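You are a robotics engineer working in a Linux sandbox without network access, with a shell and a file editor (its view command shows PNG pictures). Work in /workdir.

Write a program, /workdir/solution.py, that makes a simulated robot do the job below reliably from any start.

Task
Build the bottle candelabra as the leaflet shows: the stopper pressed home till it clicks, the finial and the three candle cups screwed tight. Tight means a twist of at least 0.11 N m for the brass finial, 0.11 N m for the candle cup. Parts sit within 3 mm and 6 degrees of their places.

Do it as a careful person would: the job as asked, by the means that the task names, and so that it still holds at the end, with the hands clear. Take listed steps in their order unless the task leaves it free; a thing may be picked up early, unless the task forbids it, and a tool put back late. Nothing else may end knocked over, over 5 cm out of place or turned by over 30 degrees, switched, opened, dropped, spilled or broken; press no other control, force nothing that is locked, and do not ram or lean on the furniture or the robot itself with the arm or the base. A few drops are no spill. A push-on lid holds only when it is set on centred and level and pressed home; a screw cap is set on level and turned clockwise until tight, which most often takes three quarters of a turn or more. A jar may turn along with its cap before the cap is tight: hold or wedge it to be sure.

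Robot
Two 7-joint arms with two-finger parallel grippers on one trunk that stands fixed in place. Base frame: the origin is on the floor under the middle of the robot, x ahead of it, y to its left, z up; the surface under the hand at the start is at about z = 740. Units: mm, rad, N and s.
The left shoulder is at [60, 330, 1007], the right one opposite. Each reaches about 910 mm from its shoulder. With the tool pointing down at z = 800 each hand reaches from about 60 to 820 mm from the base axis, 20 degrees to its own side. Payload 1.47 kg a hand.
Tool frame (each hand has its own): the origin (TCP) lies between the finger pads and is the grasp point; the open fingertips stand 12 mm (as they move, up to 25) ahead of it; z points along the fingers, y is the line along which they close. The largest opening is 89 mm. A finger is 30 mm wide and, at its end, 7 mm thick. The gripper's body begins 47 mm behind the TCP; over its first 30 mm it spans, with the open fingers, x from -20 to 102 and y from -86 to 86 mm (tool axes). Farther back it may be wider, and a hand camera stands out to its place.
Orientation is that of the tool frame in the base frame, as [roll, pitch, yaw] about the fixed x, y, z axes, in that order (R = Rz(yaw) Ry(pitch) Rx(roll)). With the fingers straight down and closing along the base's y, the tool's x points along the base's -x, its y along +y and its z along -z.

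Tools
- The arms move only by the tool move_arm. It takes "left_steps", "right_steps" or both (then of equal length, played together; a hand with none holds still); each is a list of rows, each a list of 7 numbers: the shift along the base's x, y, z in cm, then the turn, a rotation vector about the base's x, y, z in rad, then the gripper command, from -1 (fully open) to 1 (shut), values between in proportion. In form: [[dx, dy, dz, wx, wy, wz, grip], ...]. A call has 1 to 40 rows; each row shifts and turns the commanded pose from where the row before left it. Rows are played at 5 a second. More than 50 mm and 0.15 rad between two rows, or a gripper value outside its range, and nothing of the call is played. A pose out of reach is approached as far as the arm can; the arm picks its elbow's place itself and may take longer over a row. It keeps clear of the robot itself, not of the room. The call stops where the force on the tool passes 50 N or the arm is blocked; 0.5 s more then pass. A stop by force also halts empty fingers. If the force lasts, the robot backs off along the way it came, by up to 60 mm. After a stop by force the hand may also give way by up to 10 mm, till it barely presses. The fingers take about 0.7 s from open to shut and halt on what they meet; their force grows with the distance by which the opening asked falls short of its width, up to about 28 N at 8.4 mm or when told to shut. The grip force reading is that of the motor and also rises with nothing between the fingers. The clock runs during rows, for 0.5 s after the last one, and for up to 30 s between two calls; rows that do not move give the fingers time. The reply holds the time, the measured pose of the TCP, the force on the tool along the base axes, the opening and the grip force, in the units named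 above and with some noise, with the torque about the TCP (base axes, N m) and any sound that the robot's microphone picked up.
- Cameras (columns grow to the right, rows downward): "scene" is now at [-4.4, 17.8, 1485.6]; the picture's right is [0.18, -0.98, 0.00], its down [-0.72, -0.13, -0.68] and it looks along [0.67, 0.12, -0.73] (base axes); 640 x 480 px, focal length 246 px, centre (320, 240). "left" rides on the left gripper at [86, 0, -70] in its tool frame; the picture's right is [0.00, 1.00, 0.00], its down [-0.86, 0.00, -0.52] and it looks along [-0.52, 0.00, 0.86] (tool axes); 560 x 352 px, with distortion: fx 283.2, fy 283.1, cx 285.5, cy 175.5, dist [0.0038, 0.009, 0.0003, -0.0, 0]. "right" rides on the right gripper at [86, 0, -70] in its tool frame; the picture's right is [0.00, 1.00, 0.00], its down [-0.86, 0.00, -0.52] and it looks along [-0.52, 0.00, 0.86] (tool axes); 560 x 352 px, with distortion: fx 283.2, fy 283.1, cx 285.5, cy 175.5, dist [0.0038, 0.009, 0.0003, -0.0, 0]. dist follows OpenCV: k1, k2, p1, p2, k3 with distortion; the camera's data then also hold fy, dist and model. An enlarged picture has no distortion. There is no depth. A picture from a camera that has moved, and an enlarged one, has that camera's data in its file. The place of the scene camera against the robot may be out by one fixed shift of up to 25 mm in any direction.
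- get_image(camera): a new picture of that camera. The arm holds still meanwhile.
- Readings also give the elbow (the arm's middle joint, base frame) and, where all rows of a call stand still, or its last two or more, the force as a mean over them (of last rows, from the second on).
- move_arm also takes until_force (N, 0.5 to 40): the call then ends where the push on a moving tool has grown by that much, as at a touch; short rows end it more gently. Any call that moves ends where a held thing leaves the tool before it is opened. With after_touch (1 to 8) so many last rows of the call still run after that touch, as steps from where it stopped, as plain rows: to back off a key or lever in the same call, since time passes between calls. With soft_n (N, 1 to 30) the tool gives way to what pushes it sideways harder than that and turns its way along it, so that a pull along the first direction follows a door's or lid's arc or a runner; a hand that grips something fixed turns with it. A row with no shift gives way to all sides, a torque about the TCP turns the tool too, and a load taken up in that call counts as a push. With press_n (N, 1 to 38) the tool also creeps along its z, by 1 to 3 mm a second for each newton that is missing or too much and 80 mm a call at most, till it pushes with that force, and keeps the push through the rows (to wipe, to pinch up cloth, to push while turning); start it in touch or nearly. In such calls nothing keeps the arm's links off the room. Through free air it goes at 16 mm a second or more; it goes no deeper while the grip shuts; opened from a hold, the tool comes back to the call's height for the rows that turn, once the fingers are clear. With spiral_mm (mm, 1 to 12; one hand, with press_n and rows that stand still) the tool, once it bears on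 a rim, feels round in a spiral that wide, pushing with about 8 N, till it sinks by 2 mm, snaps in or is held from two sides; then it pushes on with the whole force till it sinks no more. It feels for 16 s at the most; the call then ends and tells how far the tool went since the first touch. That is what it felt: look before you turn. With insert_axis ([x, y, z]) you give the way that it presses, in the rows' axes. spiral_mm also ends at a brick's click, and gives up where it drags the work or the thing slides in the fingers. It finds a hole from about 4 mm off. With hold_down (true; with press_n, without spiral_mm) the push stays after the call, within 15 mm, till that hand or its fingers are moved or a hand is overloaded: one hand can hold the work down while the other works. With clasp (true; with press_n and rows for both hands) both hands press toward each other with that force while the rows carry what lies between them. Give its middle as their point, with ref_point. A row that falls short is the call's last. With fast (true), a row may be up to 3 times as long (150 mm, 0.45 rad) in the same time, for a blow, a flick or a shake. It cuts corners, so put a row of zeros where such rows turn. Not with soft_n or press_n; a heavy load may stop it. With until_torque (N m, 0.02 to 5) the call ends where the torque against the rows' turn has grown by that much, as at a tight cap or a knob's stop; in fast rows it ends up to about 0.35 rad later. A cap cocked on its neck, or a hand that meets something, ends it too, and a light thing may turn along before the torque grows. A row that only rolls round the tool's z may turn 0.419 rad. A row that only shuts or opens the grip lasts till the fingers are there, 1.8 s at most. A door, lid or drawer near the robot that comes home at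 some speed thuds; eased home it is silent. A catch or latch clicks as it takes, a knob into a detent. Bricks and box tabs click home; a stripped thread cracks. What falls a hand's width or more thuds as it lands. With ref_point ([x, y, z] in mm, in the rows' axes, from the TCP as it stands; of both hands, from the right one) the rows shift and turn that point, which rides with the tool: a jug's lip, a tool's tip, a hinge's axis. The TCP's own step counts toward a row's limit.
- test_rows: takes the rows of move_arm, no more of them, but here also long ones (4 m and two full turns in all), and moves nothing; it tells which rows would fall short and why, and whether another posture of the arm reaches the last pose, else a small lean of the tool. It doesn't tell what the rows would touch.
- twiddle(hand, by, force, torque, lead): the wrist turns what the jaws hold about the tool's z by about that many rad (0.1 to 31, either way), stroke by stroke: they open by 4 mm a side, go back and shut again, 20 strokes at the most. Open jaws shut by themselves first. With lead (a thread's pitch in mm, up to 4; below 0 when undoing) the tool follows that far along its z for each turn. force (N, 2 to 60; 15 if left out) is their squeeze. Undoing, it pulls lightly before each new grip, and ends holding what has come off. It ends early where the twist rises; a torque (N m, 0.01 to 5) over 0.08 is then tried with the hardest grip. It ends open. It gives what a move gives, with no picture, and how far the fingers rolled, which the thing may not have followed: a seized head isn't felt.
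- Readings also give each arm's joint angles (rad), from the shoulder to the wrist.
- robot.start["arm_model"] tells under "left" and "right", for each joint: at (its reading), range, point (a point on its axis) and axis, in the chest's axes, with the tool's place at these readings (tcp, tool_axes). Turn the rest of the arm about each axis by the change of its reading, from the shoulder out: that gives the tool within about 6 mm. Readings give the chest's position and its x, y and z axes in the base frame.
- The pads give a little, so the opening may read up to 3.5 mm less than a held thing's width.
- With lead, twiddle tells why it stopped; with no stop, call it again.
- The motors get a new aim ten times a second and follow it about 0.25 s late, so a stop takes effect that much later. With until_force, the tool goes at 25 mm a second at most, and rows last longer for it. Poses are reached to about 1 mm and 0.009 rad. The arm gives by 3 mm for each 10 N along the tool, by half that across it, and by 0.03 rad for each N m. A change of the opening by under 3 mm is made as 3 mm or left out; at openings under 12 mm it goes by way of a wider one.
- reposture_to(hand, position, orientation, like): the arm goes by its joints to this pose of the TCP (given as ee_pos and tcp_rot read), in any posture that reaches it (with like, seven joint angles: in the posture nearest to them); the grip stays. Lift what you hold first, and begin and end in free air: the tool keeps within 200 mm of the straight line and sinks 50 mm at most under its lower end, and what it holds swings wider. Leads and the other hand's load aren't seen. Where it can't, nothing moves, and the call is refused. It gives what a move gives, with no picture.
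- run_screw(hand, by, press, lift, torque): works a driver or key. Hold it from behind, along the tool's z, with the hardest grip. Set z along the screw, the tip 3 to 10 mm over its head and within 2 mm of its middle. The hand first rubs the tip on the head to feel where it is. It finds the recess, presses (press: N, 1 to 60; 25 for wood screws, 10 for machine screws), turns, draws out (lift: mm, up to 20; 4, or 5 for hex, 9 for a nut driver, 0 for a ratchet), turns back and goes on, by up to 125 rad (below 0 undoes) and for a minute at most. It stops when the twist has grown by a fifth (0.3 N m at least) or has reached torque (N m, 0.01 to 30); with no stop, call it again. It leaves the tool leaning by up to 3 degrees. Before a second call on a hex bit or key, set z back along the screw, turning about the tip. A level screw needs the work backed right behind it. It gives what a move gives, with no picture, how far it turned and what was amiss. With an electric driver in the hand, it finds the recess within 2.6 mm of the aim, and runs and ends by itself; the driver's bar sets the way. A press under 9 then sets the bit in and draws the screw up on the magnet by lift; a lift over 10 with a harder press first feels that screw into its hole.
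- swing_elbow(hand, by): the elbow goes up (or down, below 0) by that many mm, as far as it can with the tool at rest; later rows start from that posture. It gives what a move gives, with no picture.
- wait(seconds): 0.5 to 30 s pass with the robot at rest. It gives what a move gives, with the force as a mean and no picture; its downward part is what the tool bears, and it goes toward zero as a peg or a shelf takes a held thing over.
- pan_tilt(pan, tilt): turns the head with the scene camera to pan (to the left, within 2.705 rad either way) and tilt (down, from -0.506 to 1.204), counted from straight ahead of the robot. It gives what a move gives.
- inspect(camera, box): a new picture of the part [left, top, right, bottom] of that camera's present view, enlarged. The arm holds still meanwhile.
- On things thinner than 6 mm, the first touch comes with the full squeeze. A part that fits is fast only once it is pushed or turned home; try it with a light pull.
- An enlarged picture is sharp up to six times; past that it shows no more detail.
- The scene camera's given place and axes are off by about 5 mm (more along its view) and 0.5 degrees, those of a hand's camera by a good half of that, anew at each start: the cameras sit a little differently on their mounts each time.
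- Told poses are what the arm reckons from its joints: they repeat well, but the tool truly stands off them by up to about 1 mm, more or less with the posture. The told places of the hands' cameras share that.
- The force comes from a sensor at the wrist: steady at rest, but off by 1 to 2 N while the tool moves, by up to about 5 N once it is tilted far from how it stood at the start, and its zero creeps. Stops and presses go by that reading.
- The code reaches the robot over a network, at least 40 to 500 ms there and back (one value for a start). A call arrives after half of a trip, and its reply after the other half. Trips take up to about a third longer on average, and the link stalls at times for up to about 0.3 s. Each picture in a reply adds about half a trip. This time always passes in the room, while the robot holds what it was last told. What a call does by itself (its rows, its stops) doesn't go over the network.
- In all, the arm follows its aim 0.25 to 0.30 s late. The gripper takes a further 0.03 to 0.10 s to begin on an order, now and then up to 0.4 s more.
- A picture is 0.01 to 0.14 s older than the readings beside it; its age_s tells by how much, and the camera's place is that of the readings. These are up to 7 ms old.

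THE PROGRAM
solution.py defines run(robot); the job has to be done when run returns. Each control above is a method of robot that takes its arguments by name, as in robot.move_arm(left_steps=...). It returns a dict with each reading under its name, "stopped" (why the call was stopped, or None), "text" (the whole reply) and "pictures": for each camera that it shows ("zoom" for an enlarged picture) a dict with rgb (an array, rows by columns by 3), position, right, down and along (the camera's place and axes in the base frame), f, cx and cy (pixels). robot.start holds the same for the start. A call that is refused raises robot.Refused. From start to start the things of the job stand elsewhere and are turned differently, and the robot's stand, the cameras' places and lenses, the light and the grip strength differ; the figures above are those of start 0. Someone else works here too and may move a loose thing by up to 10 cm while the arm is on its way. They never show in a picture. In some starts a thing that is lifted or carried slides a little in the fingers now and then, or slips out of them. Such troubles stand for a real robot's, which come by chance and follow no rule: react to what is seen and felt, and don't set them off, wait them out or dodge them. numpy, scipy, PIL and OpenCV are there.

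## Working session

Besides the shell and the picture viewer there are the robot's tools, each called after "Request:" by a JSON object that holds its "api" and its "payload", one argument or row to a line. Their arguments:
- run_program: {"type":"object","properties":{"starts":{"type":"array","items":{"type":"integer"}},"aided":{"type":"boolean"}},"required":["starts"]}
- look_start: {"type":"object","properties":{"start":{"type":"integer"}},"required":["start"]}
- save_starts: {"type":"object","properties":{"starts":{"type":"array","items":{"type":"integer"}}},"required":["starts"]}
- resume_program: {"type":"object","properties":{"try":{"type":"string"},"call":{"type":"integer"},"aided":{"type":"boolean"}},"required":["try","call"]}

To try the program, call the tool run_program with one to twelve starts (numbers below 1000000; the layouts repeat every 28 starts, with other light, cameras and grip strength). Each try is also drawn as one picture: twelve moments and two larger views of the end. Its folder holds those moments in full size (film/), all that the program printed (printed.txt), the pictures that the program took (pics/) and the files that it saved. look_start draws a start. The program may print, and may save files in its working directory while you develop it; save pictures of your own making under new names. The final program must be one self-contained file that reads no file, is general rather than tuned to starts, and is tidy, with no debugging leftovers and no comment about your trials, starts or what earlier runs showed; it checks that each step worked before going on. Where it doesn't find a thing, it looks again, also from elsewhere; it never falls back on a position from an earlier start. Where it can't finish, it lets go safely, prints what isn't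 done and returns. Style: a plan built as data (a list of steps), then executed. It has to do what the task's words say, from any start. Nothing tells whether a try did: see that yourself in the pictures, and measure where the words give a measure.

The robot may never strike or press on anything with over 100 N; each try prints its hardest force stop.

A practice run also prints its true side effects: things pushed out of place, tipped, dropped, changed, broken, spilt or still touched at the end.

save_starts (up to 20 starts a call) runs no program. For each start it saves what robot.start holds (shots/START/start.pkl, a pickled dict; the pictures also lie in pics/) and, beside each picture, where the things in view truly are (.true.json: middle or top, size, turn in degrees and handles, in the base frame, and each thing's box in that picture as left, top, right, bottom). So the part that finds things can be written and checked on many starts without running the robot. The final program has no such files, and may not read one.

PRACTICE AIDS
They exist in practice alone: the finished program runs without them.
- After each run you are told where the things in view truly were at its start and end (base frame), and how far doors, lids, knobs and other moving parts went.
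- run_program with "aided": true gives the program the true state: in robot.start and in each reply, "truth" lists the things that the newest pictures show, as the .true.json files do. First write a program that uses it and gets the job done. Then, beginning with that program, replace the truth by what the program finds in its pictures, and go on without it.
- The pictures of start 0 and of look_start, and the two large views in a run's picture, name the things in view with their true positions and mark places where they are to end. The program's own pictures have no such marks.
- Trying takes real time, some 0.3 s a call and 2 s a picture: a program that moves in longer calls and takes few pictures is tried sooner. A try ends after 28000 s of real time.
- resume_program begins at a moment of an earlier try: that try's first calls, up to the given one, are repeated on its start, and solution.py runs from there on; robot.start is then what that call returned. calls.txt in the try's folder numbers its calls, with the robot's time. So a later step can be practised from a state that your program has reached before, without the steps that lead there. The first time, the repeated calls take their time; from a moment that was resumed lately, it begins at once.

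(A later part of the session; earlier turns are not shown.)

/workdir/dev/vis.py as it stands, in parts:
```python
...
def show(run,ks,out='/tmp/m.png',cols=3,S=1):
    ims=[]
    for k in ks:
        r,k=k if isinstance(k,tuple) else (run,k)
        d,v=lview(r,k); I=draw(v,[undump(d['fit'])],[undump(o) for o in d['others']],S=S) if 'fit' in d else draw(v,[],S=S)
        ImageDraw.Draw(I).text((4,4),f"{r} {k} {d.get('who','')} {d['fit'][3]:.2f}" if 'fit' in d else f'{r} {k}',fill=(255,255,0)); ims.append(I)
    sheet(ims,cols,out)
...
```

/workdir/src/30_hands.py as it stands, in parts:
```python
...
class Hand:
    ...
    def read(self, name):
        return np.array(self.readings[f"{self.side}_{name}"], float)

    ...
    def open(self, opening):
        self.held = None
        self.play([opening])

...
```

```bash
cd /workdir && grep -h -i "crack\|thud\|heard" runs/028_start*/log.txt | sed 's/.*heard/heard/' | cut -c1-60 | sort | uniq -c; grep -h "^   L" runs/028_start*/log.txt | awk '{k=$2" "$3; m=substr($4,3)+0; n[k]++; if(!(k in lo)||m<lo[k])lo[k]=m; s[k]+=m} END{for(k in n) printf "%s n=%d min=%.2f mean=%.2f\n",k,n[k],lo[k],s[k]/n[k]}' | sort; grep -h "set_on CANDLE\|look_over CANDLE" runs/028_start*/log.txt | cut -c1-170; python3 - <<'E'
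exec(open('/workdir/dev/vis.py').read())
show('028_start10',[68,69,73,77],cols=2)
E
```

```text
      1 heard: snap  || E=[282 219 1172] q=[0.51 0.81 -0.23 0.94 0.1
      1 heard: snap  || E=[285 221 1169] q=[0.49 0.82 -0.21 0.92 0.1
      1 heard: snap  || E=[291 246 1174] q=[0.32 0.80 0.15 0.95 -0.1
      1 heard: snap  || E=[294 245 1170] q=[0.32 0.82 0.15 0.92 -0.1
fetch PAN n=1 min=0.93 mean=0.93
line_up BOTTLE n=8 min=0.71 mean=0.77
line_up BRACKET n=4 min=0.78 mean=0.80
line_up CANDLE n=12 min=0.87 mean=0.93
line_up CUP n=24 min=0.84 mean=0.94
line_up FINIAL n=4 min=0.82 mean=0.86
line_up FOOT n=4 min=0.95 mean=0.96
line_up PAN n=12 min=0.91 mean=0.95
line_up STOPPER n=12 min=0.82 mean=0.91
line_up STUD n=24 min=0.59 mean=0.78
look_over BRACKET n=9 min=0.76 mean=0.85
look_over CANDLE n=13 min=0.69 mean=0.84
look_over CUP n=1 min=0.29 mean=0.29
look_over PAN n=4 min=0.08 mean=0.71
pick_up BOTTLE n=8 min=0.79 mean=0.86
pick_up BRACKET n=8 min=0.83 mean=0.89
pick_up CANDLE n=24 min=0.91 mean=0.95
pick_up CUP n=25 min=0.01 mean=0.91
pick_up FINIAL n=8 min=0.84 mean=0.92
pick_up PAN n=27 min=0.10 mean=0.96
pick_up STOPPER n=8 min=0.91 mean=0.94
press_home STOPPER n=4 min=0.90 mean=0.91
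screw_tight CUP n=16 min=0.90 mean=0.97
screw_tight FINIAL n=4 min=0.89 mean=0.90
set_on BOTTLE n=4 min=0.75 mean=0.78
set_on BRACKET n=4 min=0.83 mean=0.85
set_on CANDLE n=12 min=0.48 mean=0.87
set_on CUP n=12 min=0.82 mean=0.95
set_on FINIAL n=4 min=0.87 mean=0.91
set_on PAN n=12 min=0.97 mean=0.99
set_on STOPPER n=4 min=0.92 mean=0.93
steady BOTTLE n=20 min=0.78 mean=0.84
   L74 set_on CANDLE m=0.92 p=[757.9 69.8 966.4] d=[-0.4 0.2 -0.1] lean=0.4 yaw=-35.5 tool=[-39.1 0.1 51.1] | true [757 70] z[964 1034] yaw -36.0 tilt 0
   L79 set_on CANDLE m=0.92 p=[650.8 132.1 966.1] d=[-0.1 0.1 -1.1] lean=0.4 yaw=52.7 tool=[-39.4 -0.1 51.9] | true [649 133] z[964 1034] yaw 52.0 tilt 0
   L84 set_on CANDLE m=0.83 p=[652.4 9.9 966.3] d=[2.2 2.5 -1.0] lean=3.4 yaw=19.3 tool=[-37.1 -1.3 52.9] | true [649 8] z[964 1034] yaw 20.0 tilt 0
   L85 look_over CANDLE m=0.72 p=[754.4 68.8 967.5] d=[-4.5 -1.3 2.9] lean=3.0 yaw=-0.2 tool=[-46.9 -1.0 137.4] | true [757 70] z[964 1034] yaw -36.0 tilt 0
   L86 look_over CANDLE m=0.75 p=[647.1 130.7 967.4] d=[-4.0 -2.1 2.8] lean=3.0 yaw=-0.2 tool=[-47.0 -0.9 137.3] | true [649 133] z[964 1034] yaw 52.0 tilt 0
   L87 look_over CANDLE m=0.93 p=[650.0 7.7 965.8] d=[-0.7 -0.3 1.2] lean=0.5 yaw=-0.2 tool=[-45.4 -0.1 141.1] | true [649 8] z[964 1034] yaw 20.0 tilt 0
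   L68 set_on CANDLE m=0.48 FAIL p=[758.5 73.0 967.2] d=[3.4 1.4 2.0] lean=3.1 yaw=-35.7 tool=[-33.8 0.4 51.4] | true [756 71] z[964 1034] yaw -36.0 tilt 0
   L69 look_over CANDLE m=0.77 p=[752.6 67.6 965.0] d=[-2.9 -3.3 0.4] lean=3.4 yaw=0.2 tool=[-48.1 -1.0 140.1] | true [756 71] z[964 1034] yaw -36.0 tilt 0
   L74 set_on CANDLE m=0.93 p=[647.4 133.4 964.4] d=[-0.1 0.4 -1.1] lean=0.4 yaw=52.4 tool=[-38.8 -0.0 52.4] | true [648 133] z[964 1034] yaw 51.0 tilt 0
   L79 set_on CANDLE m=0.95 p=[648.5 9.2 964.3] d=[0.4 0.4 -0.1] lean=0.4 yaw=19.3 tool=[-38.4 -0.2 51.6] | true [648 8] z[964 1034] yaw 20.0 tilt 0
   L80 look_over CANDLE m=0.95 p=[754.8 71.2 964.9] d=[-0.6 0.4 0.3] lean=0.3 yaw=0.2 tool=[-44.7 -0.5 142.7] | true [756 71] z[964 1034] yaw -36.0 tilt 0
   L81 look_over CANDLE m=0.79 p=[643.0 131.4 967.0] d=[-4.2 -1.3 2.4] lean=3.2 yaw=0.3 tool=[-46.6 -2.1 138.4] | true [648 133] z[964 1034] yaw 51.0 tilt 0
   L82 look_over CANDLE m=0.92 p=[647.2 8.4 965.0] d=[-0.5 0.4 0.4] lean=0.2 yaw=0.3 tool=[-45.6 -0.7 142.3] | true [648 8] z[964 1034] yaw 20.0 tilt 0
   L70 set_on CANDLE m=0.91 p=[757.1 68.9 964.2] d=[0.4 0.2 -1.3] lean=0.3 yaw=-35.6 tool=[-39.9 0.2 52.7] | true [757 69] z[964 1034] yaw -35.0 tilt 0
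   L75 set_on CANDLE m=0.92 p=[650.1 133.7 963.5] d=[0.4 0.5 -0.9] lean=0.5 yaw=52.7 tool=[-39.4 -0.3 53.2] | true [650 133] z[964 1034] yaw 51.0 tilt 0
   L80 set_on CANDLE m=0.88 p=[648.5 8.8 963.6] d=[0.5 0.3 -0.9] lean=0.7 yaw=20.0 tool=[-39.3 -0.1 52.6] | true [648 8] z[964 1034] yaw 20.0 tilt 0
   L81 look_over CANDLE m=0.81 p=[753.6 67.8 965.0] d=[-3.7 -1.7 0.4] lean=2.8 yaw=-0.6 tool=[-47.2 -1.2 139.8] | true [757 69] z[964 1034] yaw -35.0 tilt 0
   L82 look_over CANDLE m=0.77 p=[646.4 132.0 965.0] d=[-3.6 -1.0 0.4] lean=2.7 yaw=-0.6 tool=[-47.2 -2.0 140.2] | true [650 133] z[964 1034] yaw 51.0 tilt 0
   L83 look_over CANDLE m=0.69 p=[644.2 6.9 967.2] d=[-4.4 -1.4 2.6] lean=2.8 yaw=-0.6 tool=[-47.0 -2.1 138.0] | true [648 8] z[964 1034] yaw 20.0 tilt 0
   L71 set_on CANDLE m=0.93 p=[756.5 68.3 964.5] d=[0.6 0.1 -0.5] lean=0.3 yaw=-35.8 tool=[-38.6 -0.2 51.8] | true [756 68] z[964 1034] yaw -35.0 tilt 0
   L76 set_on CANDLE m=0.90 p=[650.1 133.3 964.2] d=[0.4 0.3 -0.6] lean=0.4 yaw=52.3 tool=[-39.1 -0.1 51.6] | true [650 133] z[964 1034] yaw 50.0 tilt 0
   L81 set_on CANDLE m=0.81 p=[649.6 10.1 964.7] d=[2.9 2.1 -0.7] lean=2.7 yaw=20.1 tool=[-37.3 -0.5 54.1] | true [647 8] z[964 1034] yaw 20.0 tilt 0
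   L82 look_over CANDLE m=0.94 p=[755.1 67.4 964.5] d=[-0.9 0.3 -0.1] lean=0.5 yaw=-1.5 tool=[-46.8 0.6 142.8] | true [756 68] z[964 1034] yaw -35.0 tilt 0
   L83 look_over CANDLE m=0.93 p=[649.1 132.2 964.4] d=[-0.5 -0.0 -0.2] lean=0.4 yaw=-1.5 tool=[-46.5 -1.0 142.7] | true [650 133] z[964 1034] yaw 50.0 tilt 0
   L84 look_over CANDLE m=0.93 p=[646.6 7.9 965.4] d=[0.2 0.3 0.8] lean=0.3 yaw=-1.5 tool=[-45.7 0.2 143.0] | true [647 8] z[964 1034] yaw 20.0 tilt 0
```

View /tmp/m.png

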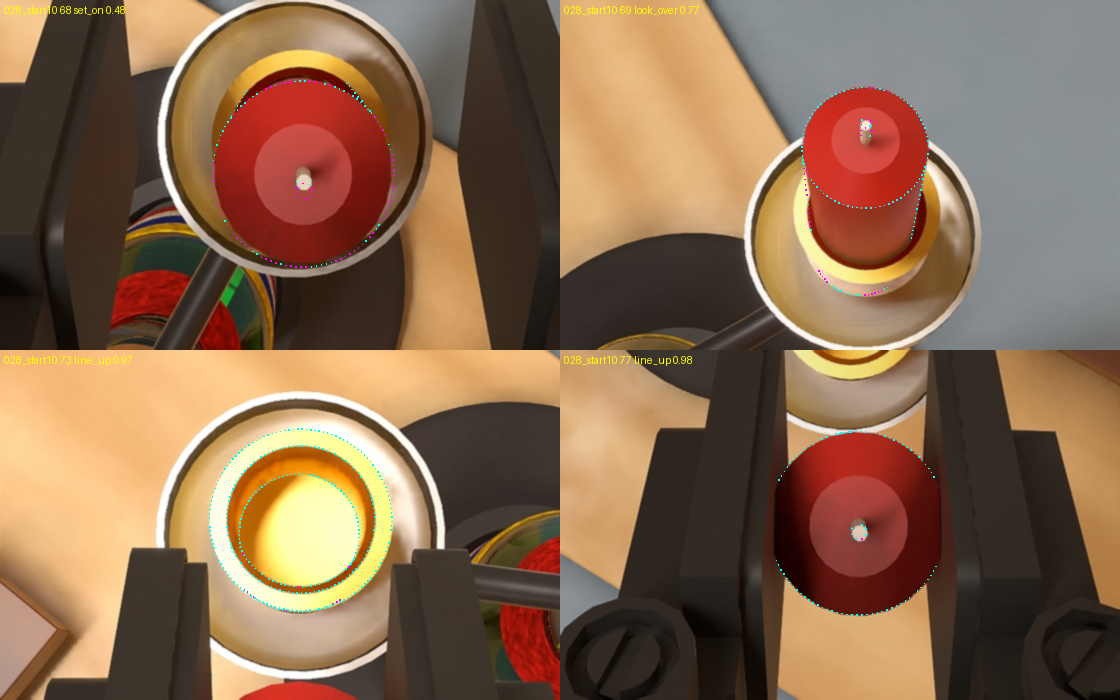

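```bash
cd /workdir && wc -l src/* && cat src/00_head* src/30_hands*
```

```text
   36 src/00_head.py
   90 src/10_shapes.py
   35 src/11_parts.py
  222 src/20_vision.py
   59 src/22_search.py
  246 src/30_hands.py
   61 src/40_kit.py
  230 src/50_bench.py
  177 src/55_handling.py
  196 src/60_job.py
   48 src/70_plan.py
 1400 total
"""Builds the bottle candelabra of the leaflet.

Every part is a turned body of known profile. It is found by laying that
profile's edges over a picture, first in a coarse search and then in a
least-squares fit. PLAN, at the end of the file, lists the steps.
Units are mm, degrees, N and N m unless a name says otherwise.
"""
from dataclasses import dataclass, field, replace

import cv2
import numpy as np
from scipy.spatial.transform import Rotation

UP = np.array([0.0, 0.0, 1.0])


def heading(azimuth):
    return np.stack([np.cos(np.radians(azimuth)), np.sin(np.radians(azimuth)), 0.0 * azimuth], -1)


def unit(v):
    return v / np.maximum(np.linalg.norm(v, axis=-1, keepdims=True), 1e-9)


def turn(axis, degrees):
    return Rotation.from_rotvec(np.radians(degrees) * unit(np.asarray(axis, float))).as_matrix()


def level(v):
    return np.array([v[0], v[1], 0.0])


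def wrap(degrees, period=360.0):
    return (degrees + period / 2) % period - period / 2




# ---------------------------------------------------------------- the hands

SHOULDERS = {"left": np.array([60.0, 330.0, 1007.0]), "right": np.array([60.0, -330.0, 1007.0])}
AZIMUTH_RANGES = {"left": (-180, 120), "right": (-120, 180)}
WRIST_BACK, WRIST_REACH = 247.0, 712.0
ELBOW_UP, MOST_ARM_ROLL = [0.0, -0.8, 0.0, 2.7, 0.0, 0.5, 0.0], 0.6    # joint angles, rad
WIDE_OPEN, SHUT = 89.0, 0.0
ROW_SHIFT, ROW_TURN, CALL_ROWS = 40.0, 7.8, 40
CAMERA_PLACE = np.array([86.0, 0.0, -70.0])
CAMERA_AXES = unit(np.array([[0, 1, 0], [-0.856, 0, -0.517], [-0.517, 0, 0.856]]))
PICTURE_SIZE = np.array([560.0, 352.0])
FOCAL_LENGTH = 283.0
FINGERTIP_BOX = [90, 130, 480, 352]
HAND_BLOCKS = [((-20, -86, -77), (20, 86, -47)), ((20, -25, -100), (110, 25, -50)), ((-42, -42, -280), (42, 42, -85))]


class Mishap(Exception):
    """A step did not go as it should; it may be tried again."""


@dataclass(eq=False)
class Pose:
    """A tool pose with level jaws: the camera's side faces azimuth, and the fingers swing that way by tilt."""
    p: np.ndarray
    azimuth: float
    tilt: float

    @property
    def R(self):
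        return turn(UP, self.azimuth) @ turn([0, -1, 0], self.tilt) @ np.diag([1.0, -1.0, -1.0])

    def shifted(self, shift):
        return replace(self, p=self.p + shift)

    def no_lower_than(self, height):
        return self.shifted(max(height - self.p[2], 0) * UP)

    def swung_to(self, azimuth, about):
        return Pose(about + turn(UP, azimuth - self.azimuth) @ (self.p - about), azimuth, self.tilt)


def line(start, end, row_shift=ROW_SHIFT):
    """The poses, one for each row, that lead straight from start to end."""
    swing, tip = end.azimuth - start.azimuth, end.tilt - start.tilt
    count = int(np.ceil(max(np.linalg.norm(end.p - start.p) / row_shift, np.hypot(swing, tip) / ROW_TURN)))
    return [Pose(start.p + k * (end.p - start.p), start.azimuth + k * swing, start.tilt + k * tip)
            for k in np.arange(1, count + 1) / max(count, 1)]


def helix(start, azimuth, about, pitch=0.0):
    """The poses that swing start round the upright through about, as a screw of that pitch would."""
    count = int(np.ceil(abs(azimuth - start.azimuth) / ROW_TURN))
    return [start.swung_to(a, about).shifted(pitch * (a - start.azimuth) / 360 * UP)
            for a in np.linspace(start.azimuth, azimuth, count + 1)[1:]]


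def upright_tilt(held):
    """The tilt at which a body, given in the tool frame, stands upright."""
    return float(np.degrees(np.arctan2(held.axis[0], -held.axis[2])))


def hand_points(opening):
    """Points all over a hand, in the tool frame."""
    fingers = [(block.low, block.high, 8) for block in finger_blocks(np.zeros(3), np.eye(3), opening)]
    points = []
    for low, high, spacing in fingers + [(*block, 22) for block in HAND_BLOCKS]:
        ticks = [np.linspace(a, b, int((b - a) / spacing) + 2) for a, b in zip(low, high)]
        grid = np.stack(np.meshgrid(*ticks), -1).reshape(-1, 3)
        points.append(grid[((grid == low) | (grid == high)).sum(1) >= 2])
    return np.concatenate(points)


class Hand:
    """One arm with its gripper and camera. held is the body that it carries, in the tool frame."""

    def __init__(self, robot, readings, side):
        self.robot, self.readings, self.side = robot, readings, side
        self.camera = CAMERA_PLACE, CAMERA_AXES
        self.opening, self.held = WIDE_OPEN, None
        self.aim = self.sent = None
        self.sync()

    def read(self, name):
        return np.array(self.readings[f"{self.side}_{name}"], float)

    @property
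    def frame(self):
        return self.read("ee_pos"), Rotation.from_euler("xyz", self.read("tcp_rot")).as_matrix()

    @property
    def width(self):
        return float(self.read("width"))

    @property
    def push(self):
        """The upward force on the tool."""
        return float(self.read("ft_force")[2])

    @property
    def askew(self):
        """Whether the upper arm has rolled so far that the elbow is no longer on top."""
        return abs(self.read("joint angles")[2]) > MOST_ARM_ROLL

    @property
    def load(self):
        return self.held.out_of(*self.frame)

    @property
    def heard(self):
        return " ".join(row for row in self.readings["text"].splitlines() if row.startswith("heard"))

    def twist(self, about):
        """The torque against a clockwise turn round the upright through about."""
        return float((self.read("torque") + np.cross(self.frame[0] - about, self.read("ft_force")) / 1000)[2])

    def bearing(self, point):
        return float(np.degrees(np.arctan2(*(point - SHOULDERS[self.side])[1::-1])))

    def reaches(self, pose):
        low, high = AZIMUTH_RANGES[self.side]
        wrist = pose.p - WRIST_BACK * pose.R[:, 2]
        handy = abs(pose.tilt) < 5 or abs(pose.azimuth - self.bearing(pose.p)) <= 100
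        return handy and low <= pose.azimuth <= high and np.linalg.norm(wrist - SHOULDERS[self.side]) <= WRIST_REACH

    def sync(self):
        """Takes the measured pose as the one that further rows start from."""
        p, R = self.sent = self.frame
        middle = np.mean(AZIMUTH_RANGES[self.side])
        azimuth = middle + wrap(np.degrees(np.arctan2(R[0, 1], -R[1, 1])) - middle)
        self.aim = Pose(p, azimuth, np.degrees(np.arctan2(R[2, 0], -R[2, 2])))

    def row_for(self, item):
        """The row to a pose, or to an opening. Rows are played rounded, so each makes up for the last one's rest."""
        shift, twist = np.zeros(3), np.zeros(3)
        if isinstance(item, Pose):
            p, R = self.sent
            shift = np.round((item.p - p) / 10, 2)
            twist = np.round(Rotation.from_matrix(item.R @ R.T).as_rotvec(), 3)
            self.aim, self.sent = item, (p + 10 * shift, Rotation.from_rotvec(twist).as_matrix() @ R)
        else:
            self.opening = item
        return [float(x) for x in (*shift, *twist, 1 - 2 * self.opening / WIDE_OPEN)]

    def call(self, tool, **arguments):
        try:
            self.readings.update(tool(**arguments))
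        except self.robot.Refused as refusal:
            self.sync()
            raise Mishap(f"a call was refused: {refusal}") from refusal

    def raise_elbow(self, pose):
        """Goes to pose with the elbow on top: there it is clear of the room, and no joint is near its end."""
        self.call(self.robot.reposture_to, hand=self.side, position=pose.p.tolist(),
                  orientation=Rotation.from_matrix(pose.R).as_euler("xyz").tolist(), like=ELBOW_UP)
        self.sync()
        if self.askew:
            raise Mishap(f"the {self.side} elbow does not come up")

    def play(self, items, **guard):
        """Plays poses and openings in turn; tells whether the guard (until_force, until_torque) ended them."""
        for first in range(0, len(items), CALL_ROWS):
            rows = [self.row_for(item) for item in items[first:first + CALL_ROWS]]
            self.call(self.robot.move_arm, **{f"{self.side}_steps": rows}, **guard)
            stopped, missed = self.readings["stopped"], np.linalg.norm(self.frame[0] - self.aim.p)
            if stopped or (missed > 4 and np.linalg.norm(self.read("ft_force")) < 6):
                self.sync()
            if self.held and self.width < 3:
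                self.held = None
                raise Mishap("the part slipped out of the fingers")
            if stopped and guard:
                return True
            if stopped or missed > 35:
                raise Mishap(f"the {self.side} hand did not get there: {stopped or 'out of reach'}")
        return False

    def move(self, pose, row_shift=ROW_SHIFT, **guard):
        return self.play(line(self.aim, pose, row_shift), **guard)

    def lift(self, height, row_shift=ROW_SHIFT, **guard):
        return self.move(self.aim.shifted(height * UP), row_shift, **guard)

    def settle(self, pose):
        """Moves till the measured pose is the one asked: the joints stick a little."""
        self.move(pose)
        for _ in range(3):
            self.sync()
            if np.linalg.norm(level(pose.p - self.aim.p)) < 0.3 and abs(pose.p[2] - self.aim.p[2]) < 0.7:
                return
            self.move(pose)
        self.sync()

    def ease(self):
        """Takes back what the tool pushes or pulls with."""
        self.move(replace(self.aim, p=self.frame[0]))

    def descend(self, pose, row_shift, force):
        """Goes down to pose unless something bears against the tool; tells how far short it ended."""
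        while self.move(pose, row_shift, until_force=force):
            before = self.aim.p[2]
            if self.move(pose, row_shift / 2, until_force=force) and before - self.aim.p[2] < 1.5:
                break
        return self.frame[0][2] - pose.p[2]

    def open(self, opening):
        self.held = None
        self.play([opening])

    def view(self, box, with_fingers=True):
        self.call(self.robot.inspect, camera=self.side, box=[float(x) for x in box])
        p, R = self.frame
        screens = finger_blocks(p, R, self.width) if with_fingers else ()
        return View(self.readings["pictures"]["zoom"], p + R @ self.camera[0], self.camera[1] @ R.T, screens)

    def look_at(self, body, margin):
        """An enlarged view that holds the body and so much round it."""
        p, R = self.frame
        hoops = body.shape.hoops
        local = ((body.p + hoops[:, :3] @ body.R.T - p) @ R - self.camera[0]) @ self.camera[1].T
        scale = FOCAL_LENGTH / np.maximum(local[:, 2:], 20)
        pixels, radii = PICTURE_SIZE / 2 + scale * local[:, :2], scale * (hoops[:, 6:] + margin)
        low, high = np.clip([(pixels - radii).min(0), (pixels + radii).max(0)], 0, PICTURE_SIZE)
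        half = PICTURE_SIZE / 2 * np.clip(((high - low + 16) / PICTURE_SIZE).max(), 1 / 6, 1)
        centre = np.clip((low + high) / 2, half, PICTURE_SIZE - half)
        return self.view([*(centre - half), *(centre + half)])

    def calibrate(self):
        """Finds how the camera truly sits on the hand, from where it sees the open fingertips."""
        self.open(WIDE_OPEN)
        view = self.view(FINGERTIP_BOX, with_fingers=False)
        tips = best_fit(view, Body(fingertips(self.width), *self.frame), (3, 3, 0.3, 0.3), start=5)
        if tips.match < 0.8:
            raise Mishap(f"the {self.side} camera does not see its fingertips")
        self.camera = (view.eye - tips.p) @ tips.R, view.axes @ tips.R

    def discs(self, pose, opening):
        """Like Body.discs, for the hand and its load at that pose."""
        points = pose.p + hand_points(opening) @ pose.R.T
        discs = np.c_[points[:, :2], np.zeros(len(points)), points[:, 2], points[:, 2]]
        return np.r_[discs, self.held.out_of(pose.p, pose.R).discs()] if self.held else discs

    def pose_with_load_at(self, point, azimuth):
        """The pose at which the load stands upright with the middle of its bottom at point."""
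        pose = Pose(point, azimuth, upright_tilt(self.held))
        return pose.shifted(-pose.R @ self.held.p)
```

```bash
cd /workdir && cat src/40_kit* src/50_bench*
```

```text
# ---------------------------------------------------------------- the kit

@dataclass(eq=False)
class Kind:
    """How a part looks and how it is handled."""
    name: str
    colour: tuple           # least and most hue, saturation and value
    side: str               # the hand that fits it
    width: float            # between the pads
    grip: float             # height of the fingertips over its bottom
    leans: tuple = ()       # the leans in which it may lie after a fall
    waist: float = 0.0      # like grip, for when it lies
    swing: float = -37.0    # the hand's azimuth, counted from the shoulder's bearing
    tilt: float = 0.0
    before: float = 0.0     # how far before its axis it is gripped
    raised: float = 0.0     # how high its holder keeps it over the board
    sunk: float = 0.0       # how much of it the holder hides


@dataclass(eq=False)
class Place:
    """Where a part belongs, in the frame of the part that takes it."""
    shape: Shape
    on: str
    seat: float             # the height of its bottom in the end
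    play: float = 0.0       # how much higher it rests before it is pressed or screwed home
    thread: bool = False
    aside: tuple = (0.0, 0.0)


IRON = (-180, 0, 0), (180, 0.6, 0.42)
BRASS = (26, 0.62, 0.15), (62, 1, 1)
RED = (-15, 0.5, 0.1), (14, 1, 1)
TIN = (-180, 0, 0.3), (180, 0.7, 1)
GAUDY = (-180, 0.3, 0), (180, 1, 1)
KINDS = {
    FOOT: Kind("foot", IRON, "left", 150, 0),
    BOTTLE: Kind("bottle", GAUDY, "left", 26.9, 132, (90,), waist=62),
    STOPPER: Kind("stopper", BRASS, "left", 29.6, 24.5, (71, 90), waist=18, raised=2.4, sunk=21),
    BRACKET: Kind("bracket", IRON, "left", 6.7, -1.5, before=34, raised=8.4),
    FINIAL: Kind("finial", BRASS, "left", 21.5, 4.0, (90,), waist=-1),
    PAN: Kind("pan", TIN, "right", 47.2, 2.7, (80, 180), waist=-10, swing=0, tilt=42),
    CUP: Kind("cup", BRASS, "right", 25.5, 14.4, (88, 180), waist=8, swing=35, tilt=42),
    CANDLE: Kind("candle", RED, "right", 18.7, 35, (90,), waist=25, swing=0, tilt=42, sunk=15),
}
ARMS = 1, 2, 3
PLACES = {
    "bottle": Place(BOTTLE, "foot", 10.4),
    "stopper": Place(STOPPER, "bottle", 128, play=1.5),
    "bracket": Place(BRACKET, "stopper", 33.8),
    "finial": Place(FINIAL, "stopper", 49.8, play=6, thread=True),
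    **{f"stud {n}": Place(STUD, "bracket", 0, aside=ARM * heading(120 * (n - 1))[:2]) for n in ARMS},
    **{f"pan {n}": Place(PAN, f"stud {n}", 28) for n in ARMS},
    **{f"cup {n}": Place(CUP, f"stud {n}", 30.2, play=6.5, thread=True) for n in ARMS},
    **{f"candle {n}": Place(CANDLE, f"cup {n}", 13.6) for n in ARMS},
}
TABLE_TOP, BOARD_TOP = 740.0, 748.6
FLANGE_TOP = 33.8
PITCH = 1.0


# ---------------------------------------------------------------- the bench: what is where, and moving about in it

RESTS = {"left": Pose(np.array([420.0, 440.0, 1040.0]), 0, 42), "right": Pose(np.array([420.0, -340.0, 1040.0]), 0, 42)}
LOOKOUTS = [
    {"left": Pose(np.array([485.0, 230.0, 1030.0]), 0, 42), "right": Pose(np.array([485.0, -130.0, 1030.0]), 0, 42)},
    {"left": Pose(np.array([620.0, 360.0, 1030.0]), -25, 50), "right": Pose(np.array([620.0, -240.0, 1030.0]), 25, 50)},
    {"left": Pose(np.array([380.0, 260.0, 1000.0]), 0, 42), "right": Pose(np.array([380.0, -160.0, 1000.0]), 0, 42)},
]
LOOKOUT_BOXES = [0, 0, 340, 214], [220, 0, 560, 214]
SEEN, CONFIRMED, SURE = 0.56, 0.68, 0.8
NEAR_LOOKS = 4
LOOSE_SLACK, FITTED_SLACK, HELD_SLACK = (5, 1, 1, 5), (3, 0.7, 1.5, 3), (2, 2, 3, 3)
FALLEN_SLACK = 5, 6, 8, 10
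CLEARANCE, HOLDER_CLEARANCE = 10.0, 45.0
BELLY = 55.0


def way_out(azimuth):
    """From a hold on the bottle to a place clear of the bracket."""
    return 35 * UP - 125 * heading(azimuth)


def resting_poses(shape, fallen):
    """The ways in which the shape may stand ready on the board, or lie on it after a fall."""
    kind, poses = KINDS[shape], []
    for lean in (0, *kind.leans) if fallen else (0,):
        yaws = range(0, 120, 6) if shape is BRACKET else range(0, 360, 15) if lean % 180 else [0]
        for yaw in yaws:
            body = Body(shape, np.zeros(3), turn(UP, yaw) @ turn([0, 1, 0], lean))
            poses.append(body.resting_on(BOARD_TOP + (0 if fallen else kind.raised)))
    return poses


def grounded(part):
    """The part set on the table or on the board, unless it clearly rests on something higher."""
    if part.lowest > BOARD_TOP + 4:
        return part
    return part.resting_on(min(TABLE_TOP, BOARD_TOP, key=lambda top: abs(top - part.lowest)))


def covers(body, point):
    discs = body.discs()
    return (np.linalg.norm(discs[:, :2] - point[:2], axis=1) - discs[:, 2]).min() < 7


def holder(part):
    """What may hide the lower end of a part that stands ready."""
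    sunk = KINDS[part.shape].sunk
    return [Block(part.p, np.eye(3), (-20, -20, -5), (20, 20, sunk))] if sunk and part.stands else []


class Bench:
    """The two hands and what they know: the loose parts, and the candelabra as far as it is built."""

    def __init__(self, robot):
        readings = dict(robot.start)
        self.hands = {side: Hand(robot, readings, side) for side in SHOULDERS}
        self.loose, self.homes, self.built = [], [], []
        self.anchors, self.steadier, self.stale = {}, None, True

    def other(self, hand):
        return next(other for other in self.hands.values() if other is not hand)

    def body(self, name):
        """Where that part of the candelabra is, or is to be."""
        if name in self.anchors:
            return self.anchors[name]
        place = PLACES[name]
        base = self.body(place.on)
        return Body(place.shape, np.array([*place.aside, place.seat])).out_of(base.p, base.R)

    def anchor(self, name, seen):
        """Reckons the parts on top of this one from where it was seen."""
        height = self.body(name).p[2] if name in PLACES else BOARD_TOP
        yaw = wrap(seen.yaw, 120) if seen.shape is BRACKET else 0
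        self.anchors[name] = Body(seen.shape, level(seen.middle) + height * UP, turn(UP, yaw))

    def bodies(self, but=None):
        """All that is known to be on the bench, except what stands where but does."""
        known = [self.body(name) for name in self.built] + self.loose
        return [body for body in known if not (but and body.shape is but.shape and distance(body, but) < 15)]

    def wanted(self, shape):
        """How many parts of that shape are neither built in nor found."""
        unbuilt = sum(place.shape is shape for name, place in PLACES.items() if name not in self.built)
        return unbuilt - sum(body.shape is shape for body in self.loose)

    # -- seeing

    def locate(self, hand, guess, slack, reach=4.0, variants=()):
        """The body as the hand's camera sees it within about reach of the guess or a variant; None if it isn't."""
        others = [body for body in self.bodies(but=guess) if distance(body, guess) < 170]
        if guess.shape is STUD:
            others = [body for body in others if body.shape is not BRACKET]
        if hand.held and hand.held.shape is not guess.shape:
            others.append(hand.load)
        if slack is LOOSE_SLACK:
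            others += holder(guess)
        view = hand.look_at(guess, reach + 2)
        if variants:
            guess = max((guess, *variants), key=lambda body: fit(view, body, slack, others, reach).match)
        body = best_fit(view, guess, slack, others, reach)
        return body if body.match >= SEEN else None

    def look_over(self, hand, guess, slack, reach=5.0, variants=(), swing=0.0):
        """Like locate, from a place over the guess."""
        self.park(self.other(hand))
        azimuth = hand.bearing(guess.p) + swing
        height = guess.discs()[:, 4].max() + 50 + guess.shape.radius
        pose = Pose(level(guess.middle) + height * UP - 62 * heading(azimuth), azimuth, 42)
        self.travel(hand, pose.no_lower_than(self.headroom(hand, pose, WIDE_OPEN, 2 * CLEARANCE)), WIDE_OPEN)
        return self.locate(hand, guess, slack, reach, variants)

    def sightings(self, views, shape, fallen=False):
        """What looks like that shape in the views."""
        found, poses = [], resting_poses(shape, fallen)
        slack = FALLEN_SLACK if fallen else LOOSE_SLACK
        for view in views:
            centre = view.ground_point(BOARD_TOP)
            for guess in search(view, poses, KINDS[shape].colour, centre, 330, self.wanted(shape) + 2):
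                found.append(best_fit(view, guess, slack, holder(guess), start=max(3.0, shape.radius / 15)))
        return [body for body in found if body.match >= SEEN]

    def look_round(self, lookouts):
        for side, hand in self.hands.items():
            self.travel(hand, lookouts[side], WIDE_OPEN)
        return [hand.view(box) for hand in self.hands.values() for box in LOOKOUT_BOXES]

    def survey(self):
        """Finds the foot and the loose parts; while any is missing, from further lookouts too."""
        self.loose = []
        for lookouts in LOOKOUTS:
            views = self.look_round(lookouts)
            if "bottle" not in self.built:
                feet = apart(self.sightings(views, FOOT), 0)
                if not feet:
                    continue
                self.anchor("foot", feet[0])
                self.built = ["foot"]
            for view in views:
                view.screens += [self.body(name) for name in self.built]
            for fallen in (False, True):
                self.admit([body for shape in KINDS if self.wanted(shape) for body in self.sightings(views, shape, fallen)])
            if not any(map(self.wanted, KINDS)):
                break
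        if not self.built:
            raise Mishap("the foot is not to be seen")
        self.homes, self.stale = self.homes or list(self.loose), False

    def admit(self, sightings):
        """Counts the best sightings as loose parts. One that is unclear or has strayed is first seen from near."""
        refuted = []
        for body in sorted(sightings, key=lambda body: (not self.trusts(body), -body.match)):
            taken = self.loose + [other for other in refuted if other.shape is body.shape]
            if not self.wanted(body.shape) or any(covers(other, body.middle) for other in taken):
                continue
            if self.trusts(body):
                self.loose.append(body)
            elif len(refuted) < NEAR_LOOKS:
                hand = min(self.hands.values(), key=lambda hand: abs(hand.bearing(body.p)))
                seen = self.look_over(hand, body, FALLEN_SLACK, 8, [body.flipped()])
                if seen and seen.match >= CONFIRMED:
                    self.loose.append(grounded(seen))
                else:
                    refuted.append(body)

    def trusts(self, body):
        at_home = not self.homes or any(home.shape is body.shape and distance(home, body) < 12 for home in self.homes)
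        return at_home and body.stands and body.match >= SURE

    # -- moving

    def headroom(self, hand, pose, opening, clearance, but=None):
        """The least height at which the tool, otherwise posed like this, is so far clear of all that is known."""
        own = hand.discs(pose, opening)
        height = -np.inf
        for body in self.bodies(but):
            if np.linalg.norm(level(body.p - pose.p)) < 360:
                discs = body.discs()
                gaps = np.linalg.norm(own[:, None, :2] - discs[:, :2], axis=2) - own[:, None, 2] - discs[:, 2]
                height = max(height, np.where(gaps < clearance, discs[:, 4] - own[:, None, 3], -np.inf).max())
        return pose.p[2] + height + clearance

    def travel(self, hand, goal, opening=None, but=None):
        """Goes up as far as needed, across and down to goal. The opening is taken once the hand is up."""
        self.release_bottle(hand)
        start = hand.aim
        path = [start, *line(start, goal, 12)]
        widest = max(hand.opening, opening or 0) if not hand.held else hand.width
        needs = [max(self.headroom(hand, pose, widest, CLEARANCE, but),
                     pose.p[2] + BOARD_TOP + HOLDER_CLEARANCE - hand.discs(pose, widest)[:, 3].min()) for pose in path]
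        height = min(start.p[2], goal.p[2])
        while (np.linspace(max(start.p[2], height), max(goal.p[2], height), len(path)) < needs).any():
            height += 2
        up, over = start.no_lower_than(height), goal.no_lower_than(height)
        rise, sink = line(start, up, 25), line(over, goal, 25)
        jaws = [] if opening in (None, hand.opening) else [opening]
        hand.play(rise + rise[-1:] + jaws + line(up, over) + [over] + sink + sink[-1:])

    def steady(self, hand):
        """Holds the bottle, coming in between two of the bracket's arms."""
        if self.steadier is hand:
            return
        azimuth = self.body("bracket").yaw
        self.travel(hand, Pose(self.body("bottle").at(BELLY) + way_out(azimuth), azimuth, 75), WIDE_OPEN)
        bottle = self.locate(hand, self.body("bottle"), FITTED_SLACK)
        if not bottle:
            raise Mishap("the bottle is not to be seen in the foot")
        self.steadier = hand
        hold = Pose(bottle.at(BELLY) - 3 * heading(azimuth), azimuth, 75)
        hand.move(hold, 20)
        hand.settle(hold)
        hand.play([SHUT])
        if abs(hand.width - 2 * BOTTLE.radius) > 5:
            raise Mishap("the hand does not hold the bottle")

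    def release_bottle(self, hand):
        if self.steadier is hand:
            hand.open(WIDE_OPEN)
            self.steadier = None
            hand.move(hand.aim.shifted(way_out(hand.aim.azimuth)), 20)

    def park(self, hand):
        """Takes the empty hand out of the other one's way."""
        if np.linalg.norm(hand.aim.p - RESTS[hand.side].p) > 10:
            self.travel(hand, RESTS[hand.side])
        if hand.askew:
            hand.raise_elbow(RESTS[hand.side])
```

```bash
cd /workdir && cat src/55_handling* src/70_plan*
```

```text
# ---------------------------------------------------------------- picking up and putting down

STANDOFF = 50.0
PICK_ROOMS = 24.0, 12.0
LEAST_TILT, MOST_TILT = -33.0, 68.0
SWINGS = 0, 30, -30


def facing(part):
    """The azimuth that a grip on the part has to follow."""
    if part.lies:
        return float(np.degrees(np.arctan2(part.axis[1], part.axis[0])))
    return part.yaw if part.shape is BRACKET else 0.0


def girth(part):
    """How wide the part is where it is gripped."""
    return 2 * part.shape.radius if part.lies else KINDS[part.shape].width


def grasp(part, azimuth, tilt):
    """The pose at which the shut fingers hold the part. Tilted fingers reach down to it with one corner."""
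    kind, pose = KINDS[part.shape], Pose(part.p, azimuth, tilt)
    lowest = min(part.lowest, BOARD_TOP) + 1.2
    if part.lies:
        waist = part.at(kind.waist)
        corners = np.array([[x, 0, finger_reach(girth(part))] for x in (-15, 15)]) @ pose.R.T
        p = level(waist) + (max(lowest, part.middle[2] - 14) - corners[:, 2].min()) * UP
        along = level(part.axis)
        return replace(pose, p=p - along * ((p + corners - waist) @ part.axis).min() / (along @ along))
    tip = part.at(kind.grip if part.stands else part.shape.height - kind.grip) - kind.before * heading(azimuth)
    pose = replace(pose, p=tip).no_lower_than(lowest)
    return pose.shifted(-pose.R @ [-15 * np.clip(tilt / 30, -1, 1), 0, finger_reach(kind.width)])


def best_rest(held):
    """The least lean at which a part so held can be put down, and the hand's tilt for that."""
    upright = upright_tilt(held)
    for lean in (0, *KINDS[held.shape].leans):
        for tilt in (wrap(upright - lean), wrap(upright + lean)):
            if LEAST_TILT - 5 <= tilt <= MOST_TILT + 5:
                return lean, float(np.clip(tilt, LEAST_TILT, MOST_TILT))
    return 180, float(np.clip(upright, LEAST_TILT, MOST_TILT))


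@dataclass(eq=False)
class Grip:
    """A way to pick a part up; room is how much wider than it the fingers open."""
    hand: Hand
    part: Body
    pose: Pose
    room: float


class Handling(Bench):
    """Gets loose parts into a hand, wherever and however they have come to rest."""

    def __init__(self, robot):
        super().__init__(robot)
        self.setbacks, self.failed_fetches = 0, 0

    @property
    def swing(self):
        """After a setback the hand comes from a little to the side."""
        return SWINGS[self.setbacks % len(SWINGS)]

    def free_grip(self, hand, part, tilt, azimuths=None):
        """The handiest grip at that tilt that is in reach and clear of the other things, or None."""
        liked = hand.bearing(part.p) + min(KINDS[part.shape].swing, 0) + self.swing
        if azimuths is None:
            azimuths = part.yaw + np.arange(-300, 301, 120) if part.shape is BRACKET else liked + np.arange(-120, 121, 15)
        poses = [grasp(part, azimuth, tilt) for azimuth in sorted(azimuths, key=lambda a: abs(a - liked))]
        poses = [pose for pose in poses if hand.reaches(pose) and hand.reaches(pose.shifted(STANDOFF * UP))]
        for room, clearance in ((PICK_ROOMS[0], 8), (PICK_ROOMS[0], 3), (PICK_ROOMS[1], 2)):
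            for pose in poses:
                if self.headroom(hand, pose, girth(part) + room, clearance, None if part.lies else part) <= pose.p[2]:
                    return Grip(hand, part, pose, room)
        return None

    def usual_grip(self, part):
        """The grip with which the part can be fitted, or None."""
        kind = KINDS[part.shape]
        return self.free_grip(self.hands[kind.side], part, kind.tilt) if part.stands else None

    def pick_up(self, grip):
        hand, part, name = grip.hand, grip.part, KINDS[grip.part.shape].name
        self.park(self.other(hand))
        self.travel(hand, grip.pose.shifted(STANDOFF * UP), girth(part) + grip.room)
        seen = self.locate(hand, part, LOOSE_SLACK, reach=8)
        if not seen:
            raise Mishap(f"the {name} is not where it was seen")
        pose = grasp(seen, grip.pose.azimuth + wrap(facing(seen) - facing(part)), grip.pose.tilt)
        hand.settle(pose.shifted(STANDOFF * UP))
        if hand.descend(pose, 5, 6) > 3:
            raise Mishap(f"something is in the way to the {name}")
        between = self.locate(hand, seen, LOOSE_SLACK, reach=2.5)
        if not between or distance(between, seen) > 4:
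            raise Mishap(f"the {name} is no longer between the fingers")
        hand.play([SHUT])
        if abs(hand.width - girth(part)) > 4:
            raise Mishap(f"the fingers missed the {name}")
        hand.held = between.within(*hand.frame)
        self.loose.remove(part)

    def put_down(self, hand):
        """Sets the held part on a flat spot that another has left: upright if it can, else with its top to the robot."""
        self.park(self.other(hand))
        kind, (lean, tilt) = KINDS[hand.held.shape], best_rest(hand.held)
        spots = [home.p for home in self.homes if not (KINDS[home.shape].raised or KINDS[home.shape].sunk)]
        options = []
        for spot in spots or [hand.aim.p]:
            for swing in range(-180, 181, 20):
                pose = Pose(spot, hand.bearing(spot) + swing, tilt)
                load = hand.held.out_of(pose.p, pose.R)
                lowest = min(load.lowest, hand.discs(pose, hand.width)[:, 3].min() - 1)
                pose = pose.shifted(level(spot - load.middle) + (BOARD_TOP - lowest) * UP)
                if hand.reaches(pose) and hand.reaches(pose.shifted(STANDOFF * UP)):
                    blocked = max(self.headroom(hand, pose, hand.width + PICK_ROOMS[1], 15) - pose.p[2], 0)
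                    awkward = 500 * load.axis @ heading(hand.bearing(spot)) if lean else abs(swing)
                    options.append((blocked, awkward + np.linalg.norm(spot - SHOULDERS[kind.side]), pose))
        if not options:
            raise Mishap(f"there is no room for the {kind.name}")
        pose = min(options, key=lambda option: option[:2])[2]
        self.travel(hand, pose.shifted(25 * UP))
        hand.descend(pose.shifted(-1 * UP), 2, 3.5)
        self.loose.append(hand.load)
        hand.open(min(hand.width + PICK_ROOMS[1], WIDE_OPEN))

    def fetch(self, part):
        """Brings a part that is fallen or hard to get at to a free spot, and turns it as far upright as it can."""
        sides = [facing(part) + k + np.array([-360, 0, 360]) for k in (0, 180)] if part.lies else [None]
        grips = [self.free_grip(hand, part, tilt, azimuths) for tilt in (0, 42, MOST_TILT, LEAST_TILT)
                 for hand in sorted(self.hands.values(), key=lambda hand: abs(hand.bearing(part.p))) for azimuths in sides]
        grips = sorted(filter(None, grips), key=lambda grip: best_rest(part.within(grip.pose.p, grip.pose.R))[0])
        if not grips:
            raise Mishap(f"the {KINDS[part.shape].name} cannot be got at")
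        grip = grips[self.failed_fetches % len(grips)]
        self.failed_fetches += 1
        self.pick_up(grip)
        self.failed_fetches = 0
        grip.hand.lift(STANDOFF, 15)
        load = self.locate(grip.hand, grip.hand.load, HELD_SLACK)
        if load:
            grip.hand.held = load.within(*grip.hand.frame)
        self.put_down(grip.hand)

    def choose(self, shape):
        """The part of that shape that is easiest to get."""
        if self.stale:
            self.survey()
        parts = [body for body in self.loose if body.shape is shape]
        if not parts:
            raise Mishap(f"no {KINDS[shape].name} is to be seen")
        return min(parts, key=lambda body: (not self.usual_grip(body), distance(body, self.body("foot"))))

    def take(self, shape):
        """Gets a part of that shape into the hand that fits it; gives that hand."""
        for _ in range(4):
            part = self.choose(shape)
            grip = self.usual_grip(part)
            if grip:
                self.pick_up(grip)
                return grip.hand
            self.fetch(part)
        raise Mishap(f"the {KINDS[shape].name} does not stand up")

    def recover(self):
        """Leaves both hands empty and clear, and has the loose parts sought anew."""
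        for hand in sorted(self.hands.values(), key=lambda hand: hand is self.steadier):
            if hand.held:
                self.put_down(hand)
            elif hand.opening == SHUT and hand is not self.steadier:
                hand.open(min(hand.width + PICK_ROOMS[0], WIDE_OPEN))
            self.park(hand)
        self.stale = True


# ---------------------------------------------------------------- the plan

PLAN = [
    ("calibrate the hand cameras and raise the elbows", Job.get_ready),
    ("find the foot and the parts", Job.survey),
    ("set the bottle into the foot", Job.set_on, "bottle"),
    ("set the stopper into the bottle", Job.set_on, "stopper"),
    ("press the stopper home", Job.press_home, "stopper"),
    ("set the bracket on the stopper", Job.set_on, "bracket"),
    ("start the finial on its thread", Job.set_on, "finial"),
    ("screw the finial tight", Job.screw_tight, "finial"),
    ("square the bracket for the pans", Job.square_bracket, "left"),
    *[(f"set pan {n} on its stud", Job.set_on, f"pan {n}") for n in ARMS],
    *[step for n in ARMS for step in ((f"start cup {n} on its thread", Job.set_on, f"cup {n}"),
                                      (f"screw cup {n} tight", Job.screw_tight, f"cup {n}"))],
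    ("square the bracket for the candles", Job.square_bracket, "right"),
    *[(f"stand candle {n} in its cup", Job.set_on, f"candle {n}") for n in ARMS],
    ("check the candelabra and go clear", Job.check),
]
TRIES = 8


def carry_out(job, words, action, *arguments):
    """Tries one step of the plan till it is done; tells whether it is."""
    for job.setbacks in range(TRIES):
        try:
            action(job, *arguments)
            return True
        except Mishap as mishap:
            print(f"Trying to {words}: {mishap}.")
        for _ in range(3):
            try:
                job.recover()
                break
            except Mishap as mishap:
                print(f"Going clear: {mishap}.")
    return False


def run(robot):
    job = Job(robot)
    for number, step in enumerate(PLAN):
        if not carry_out(job, *step):
            print("Not done:", "; ".join(words for words, *_ in PLAN[number:]) + ".")
            return
    print("The candelabra is built.")
```

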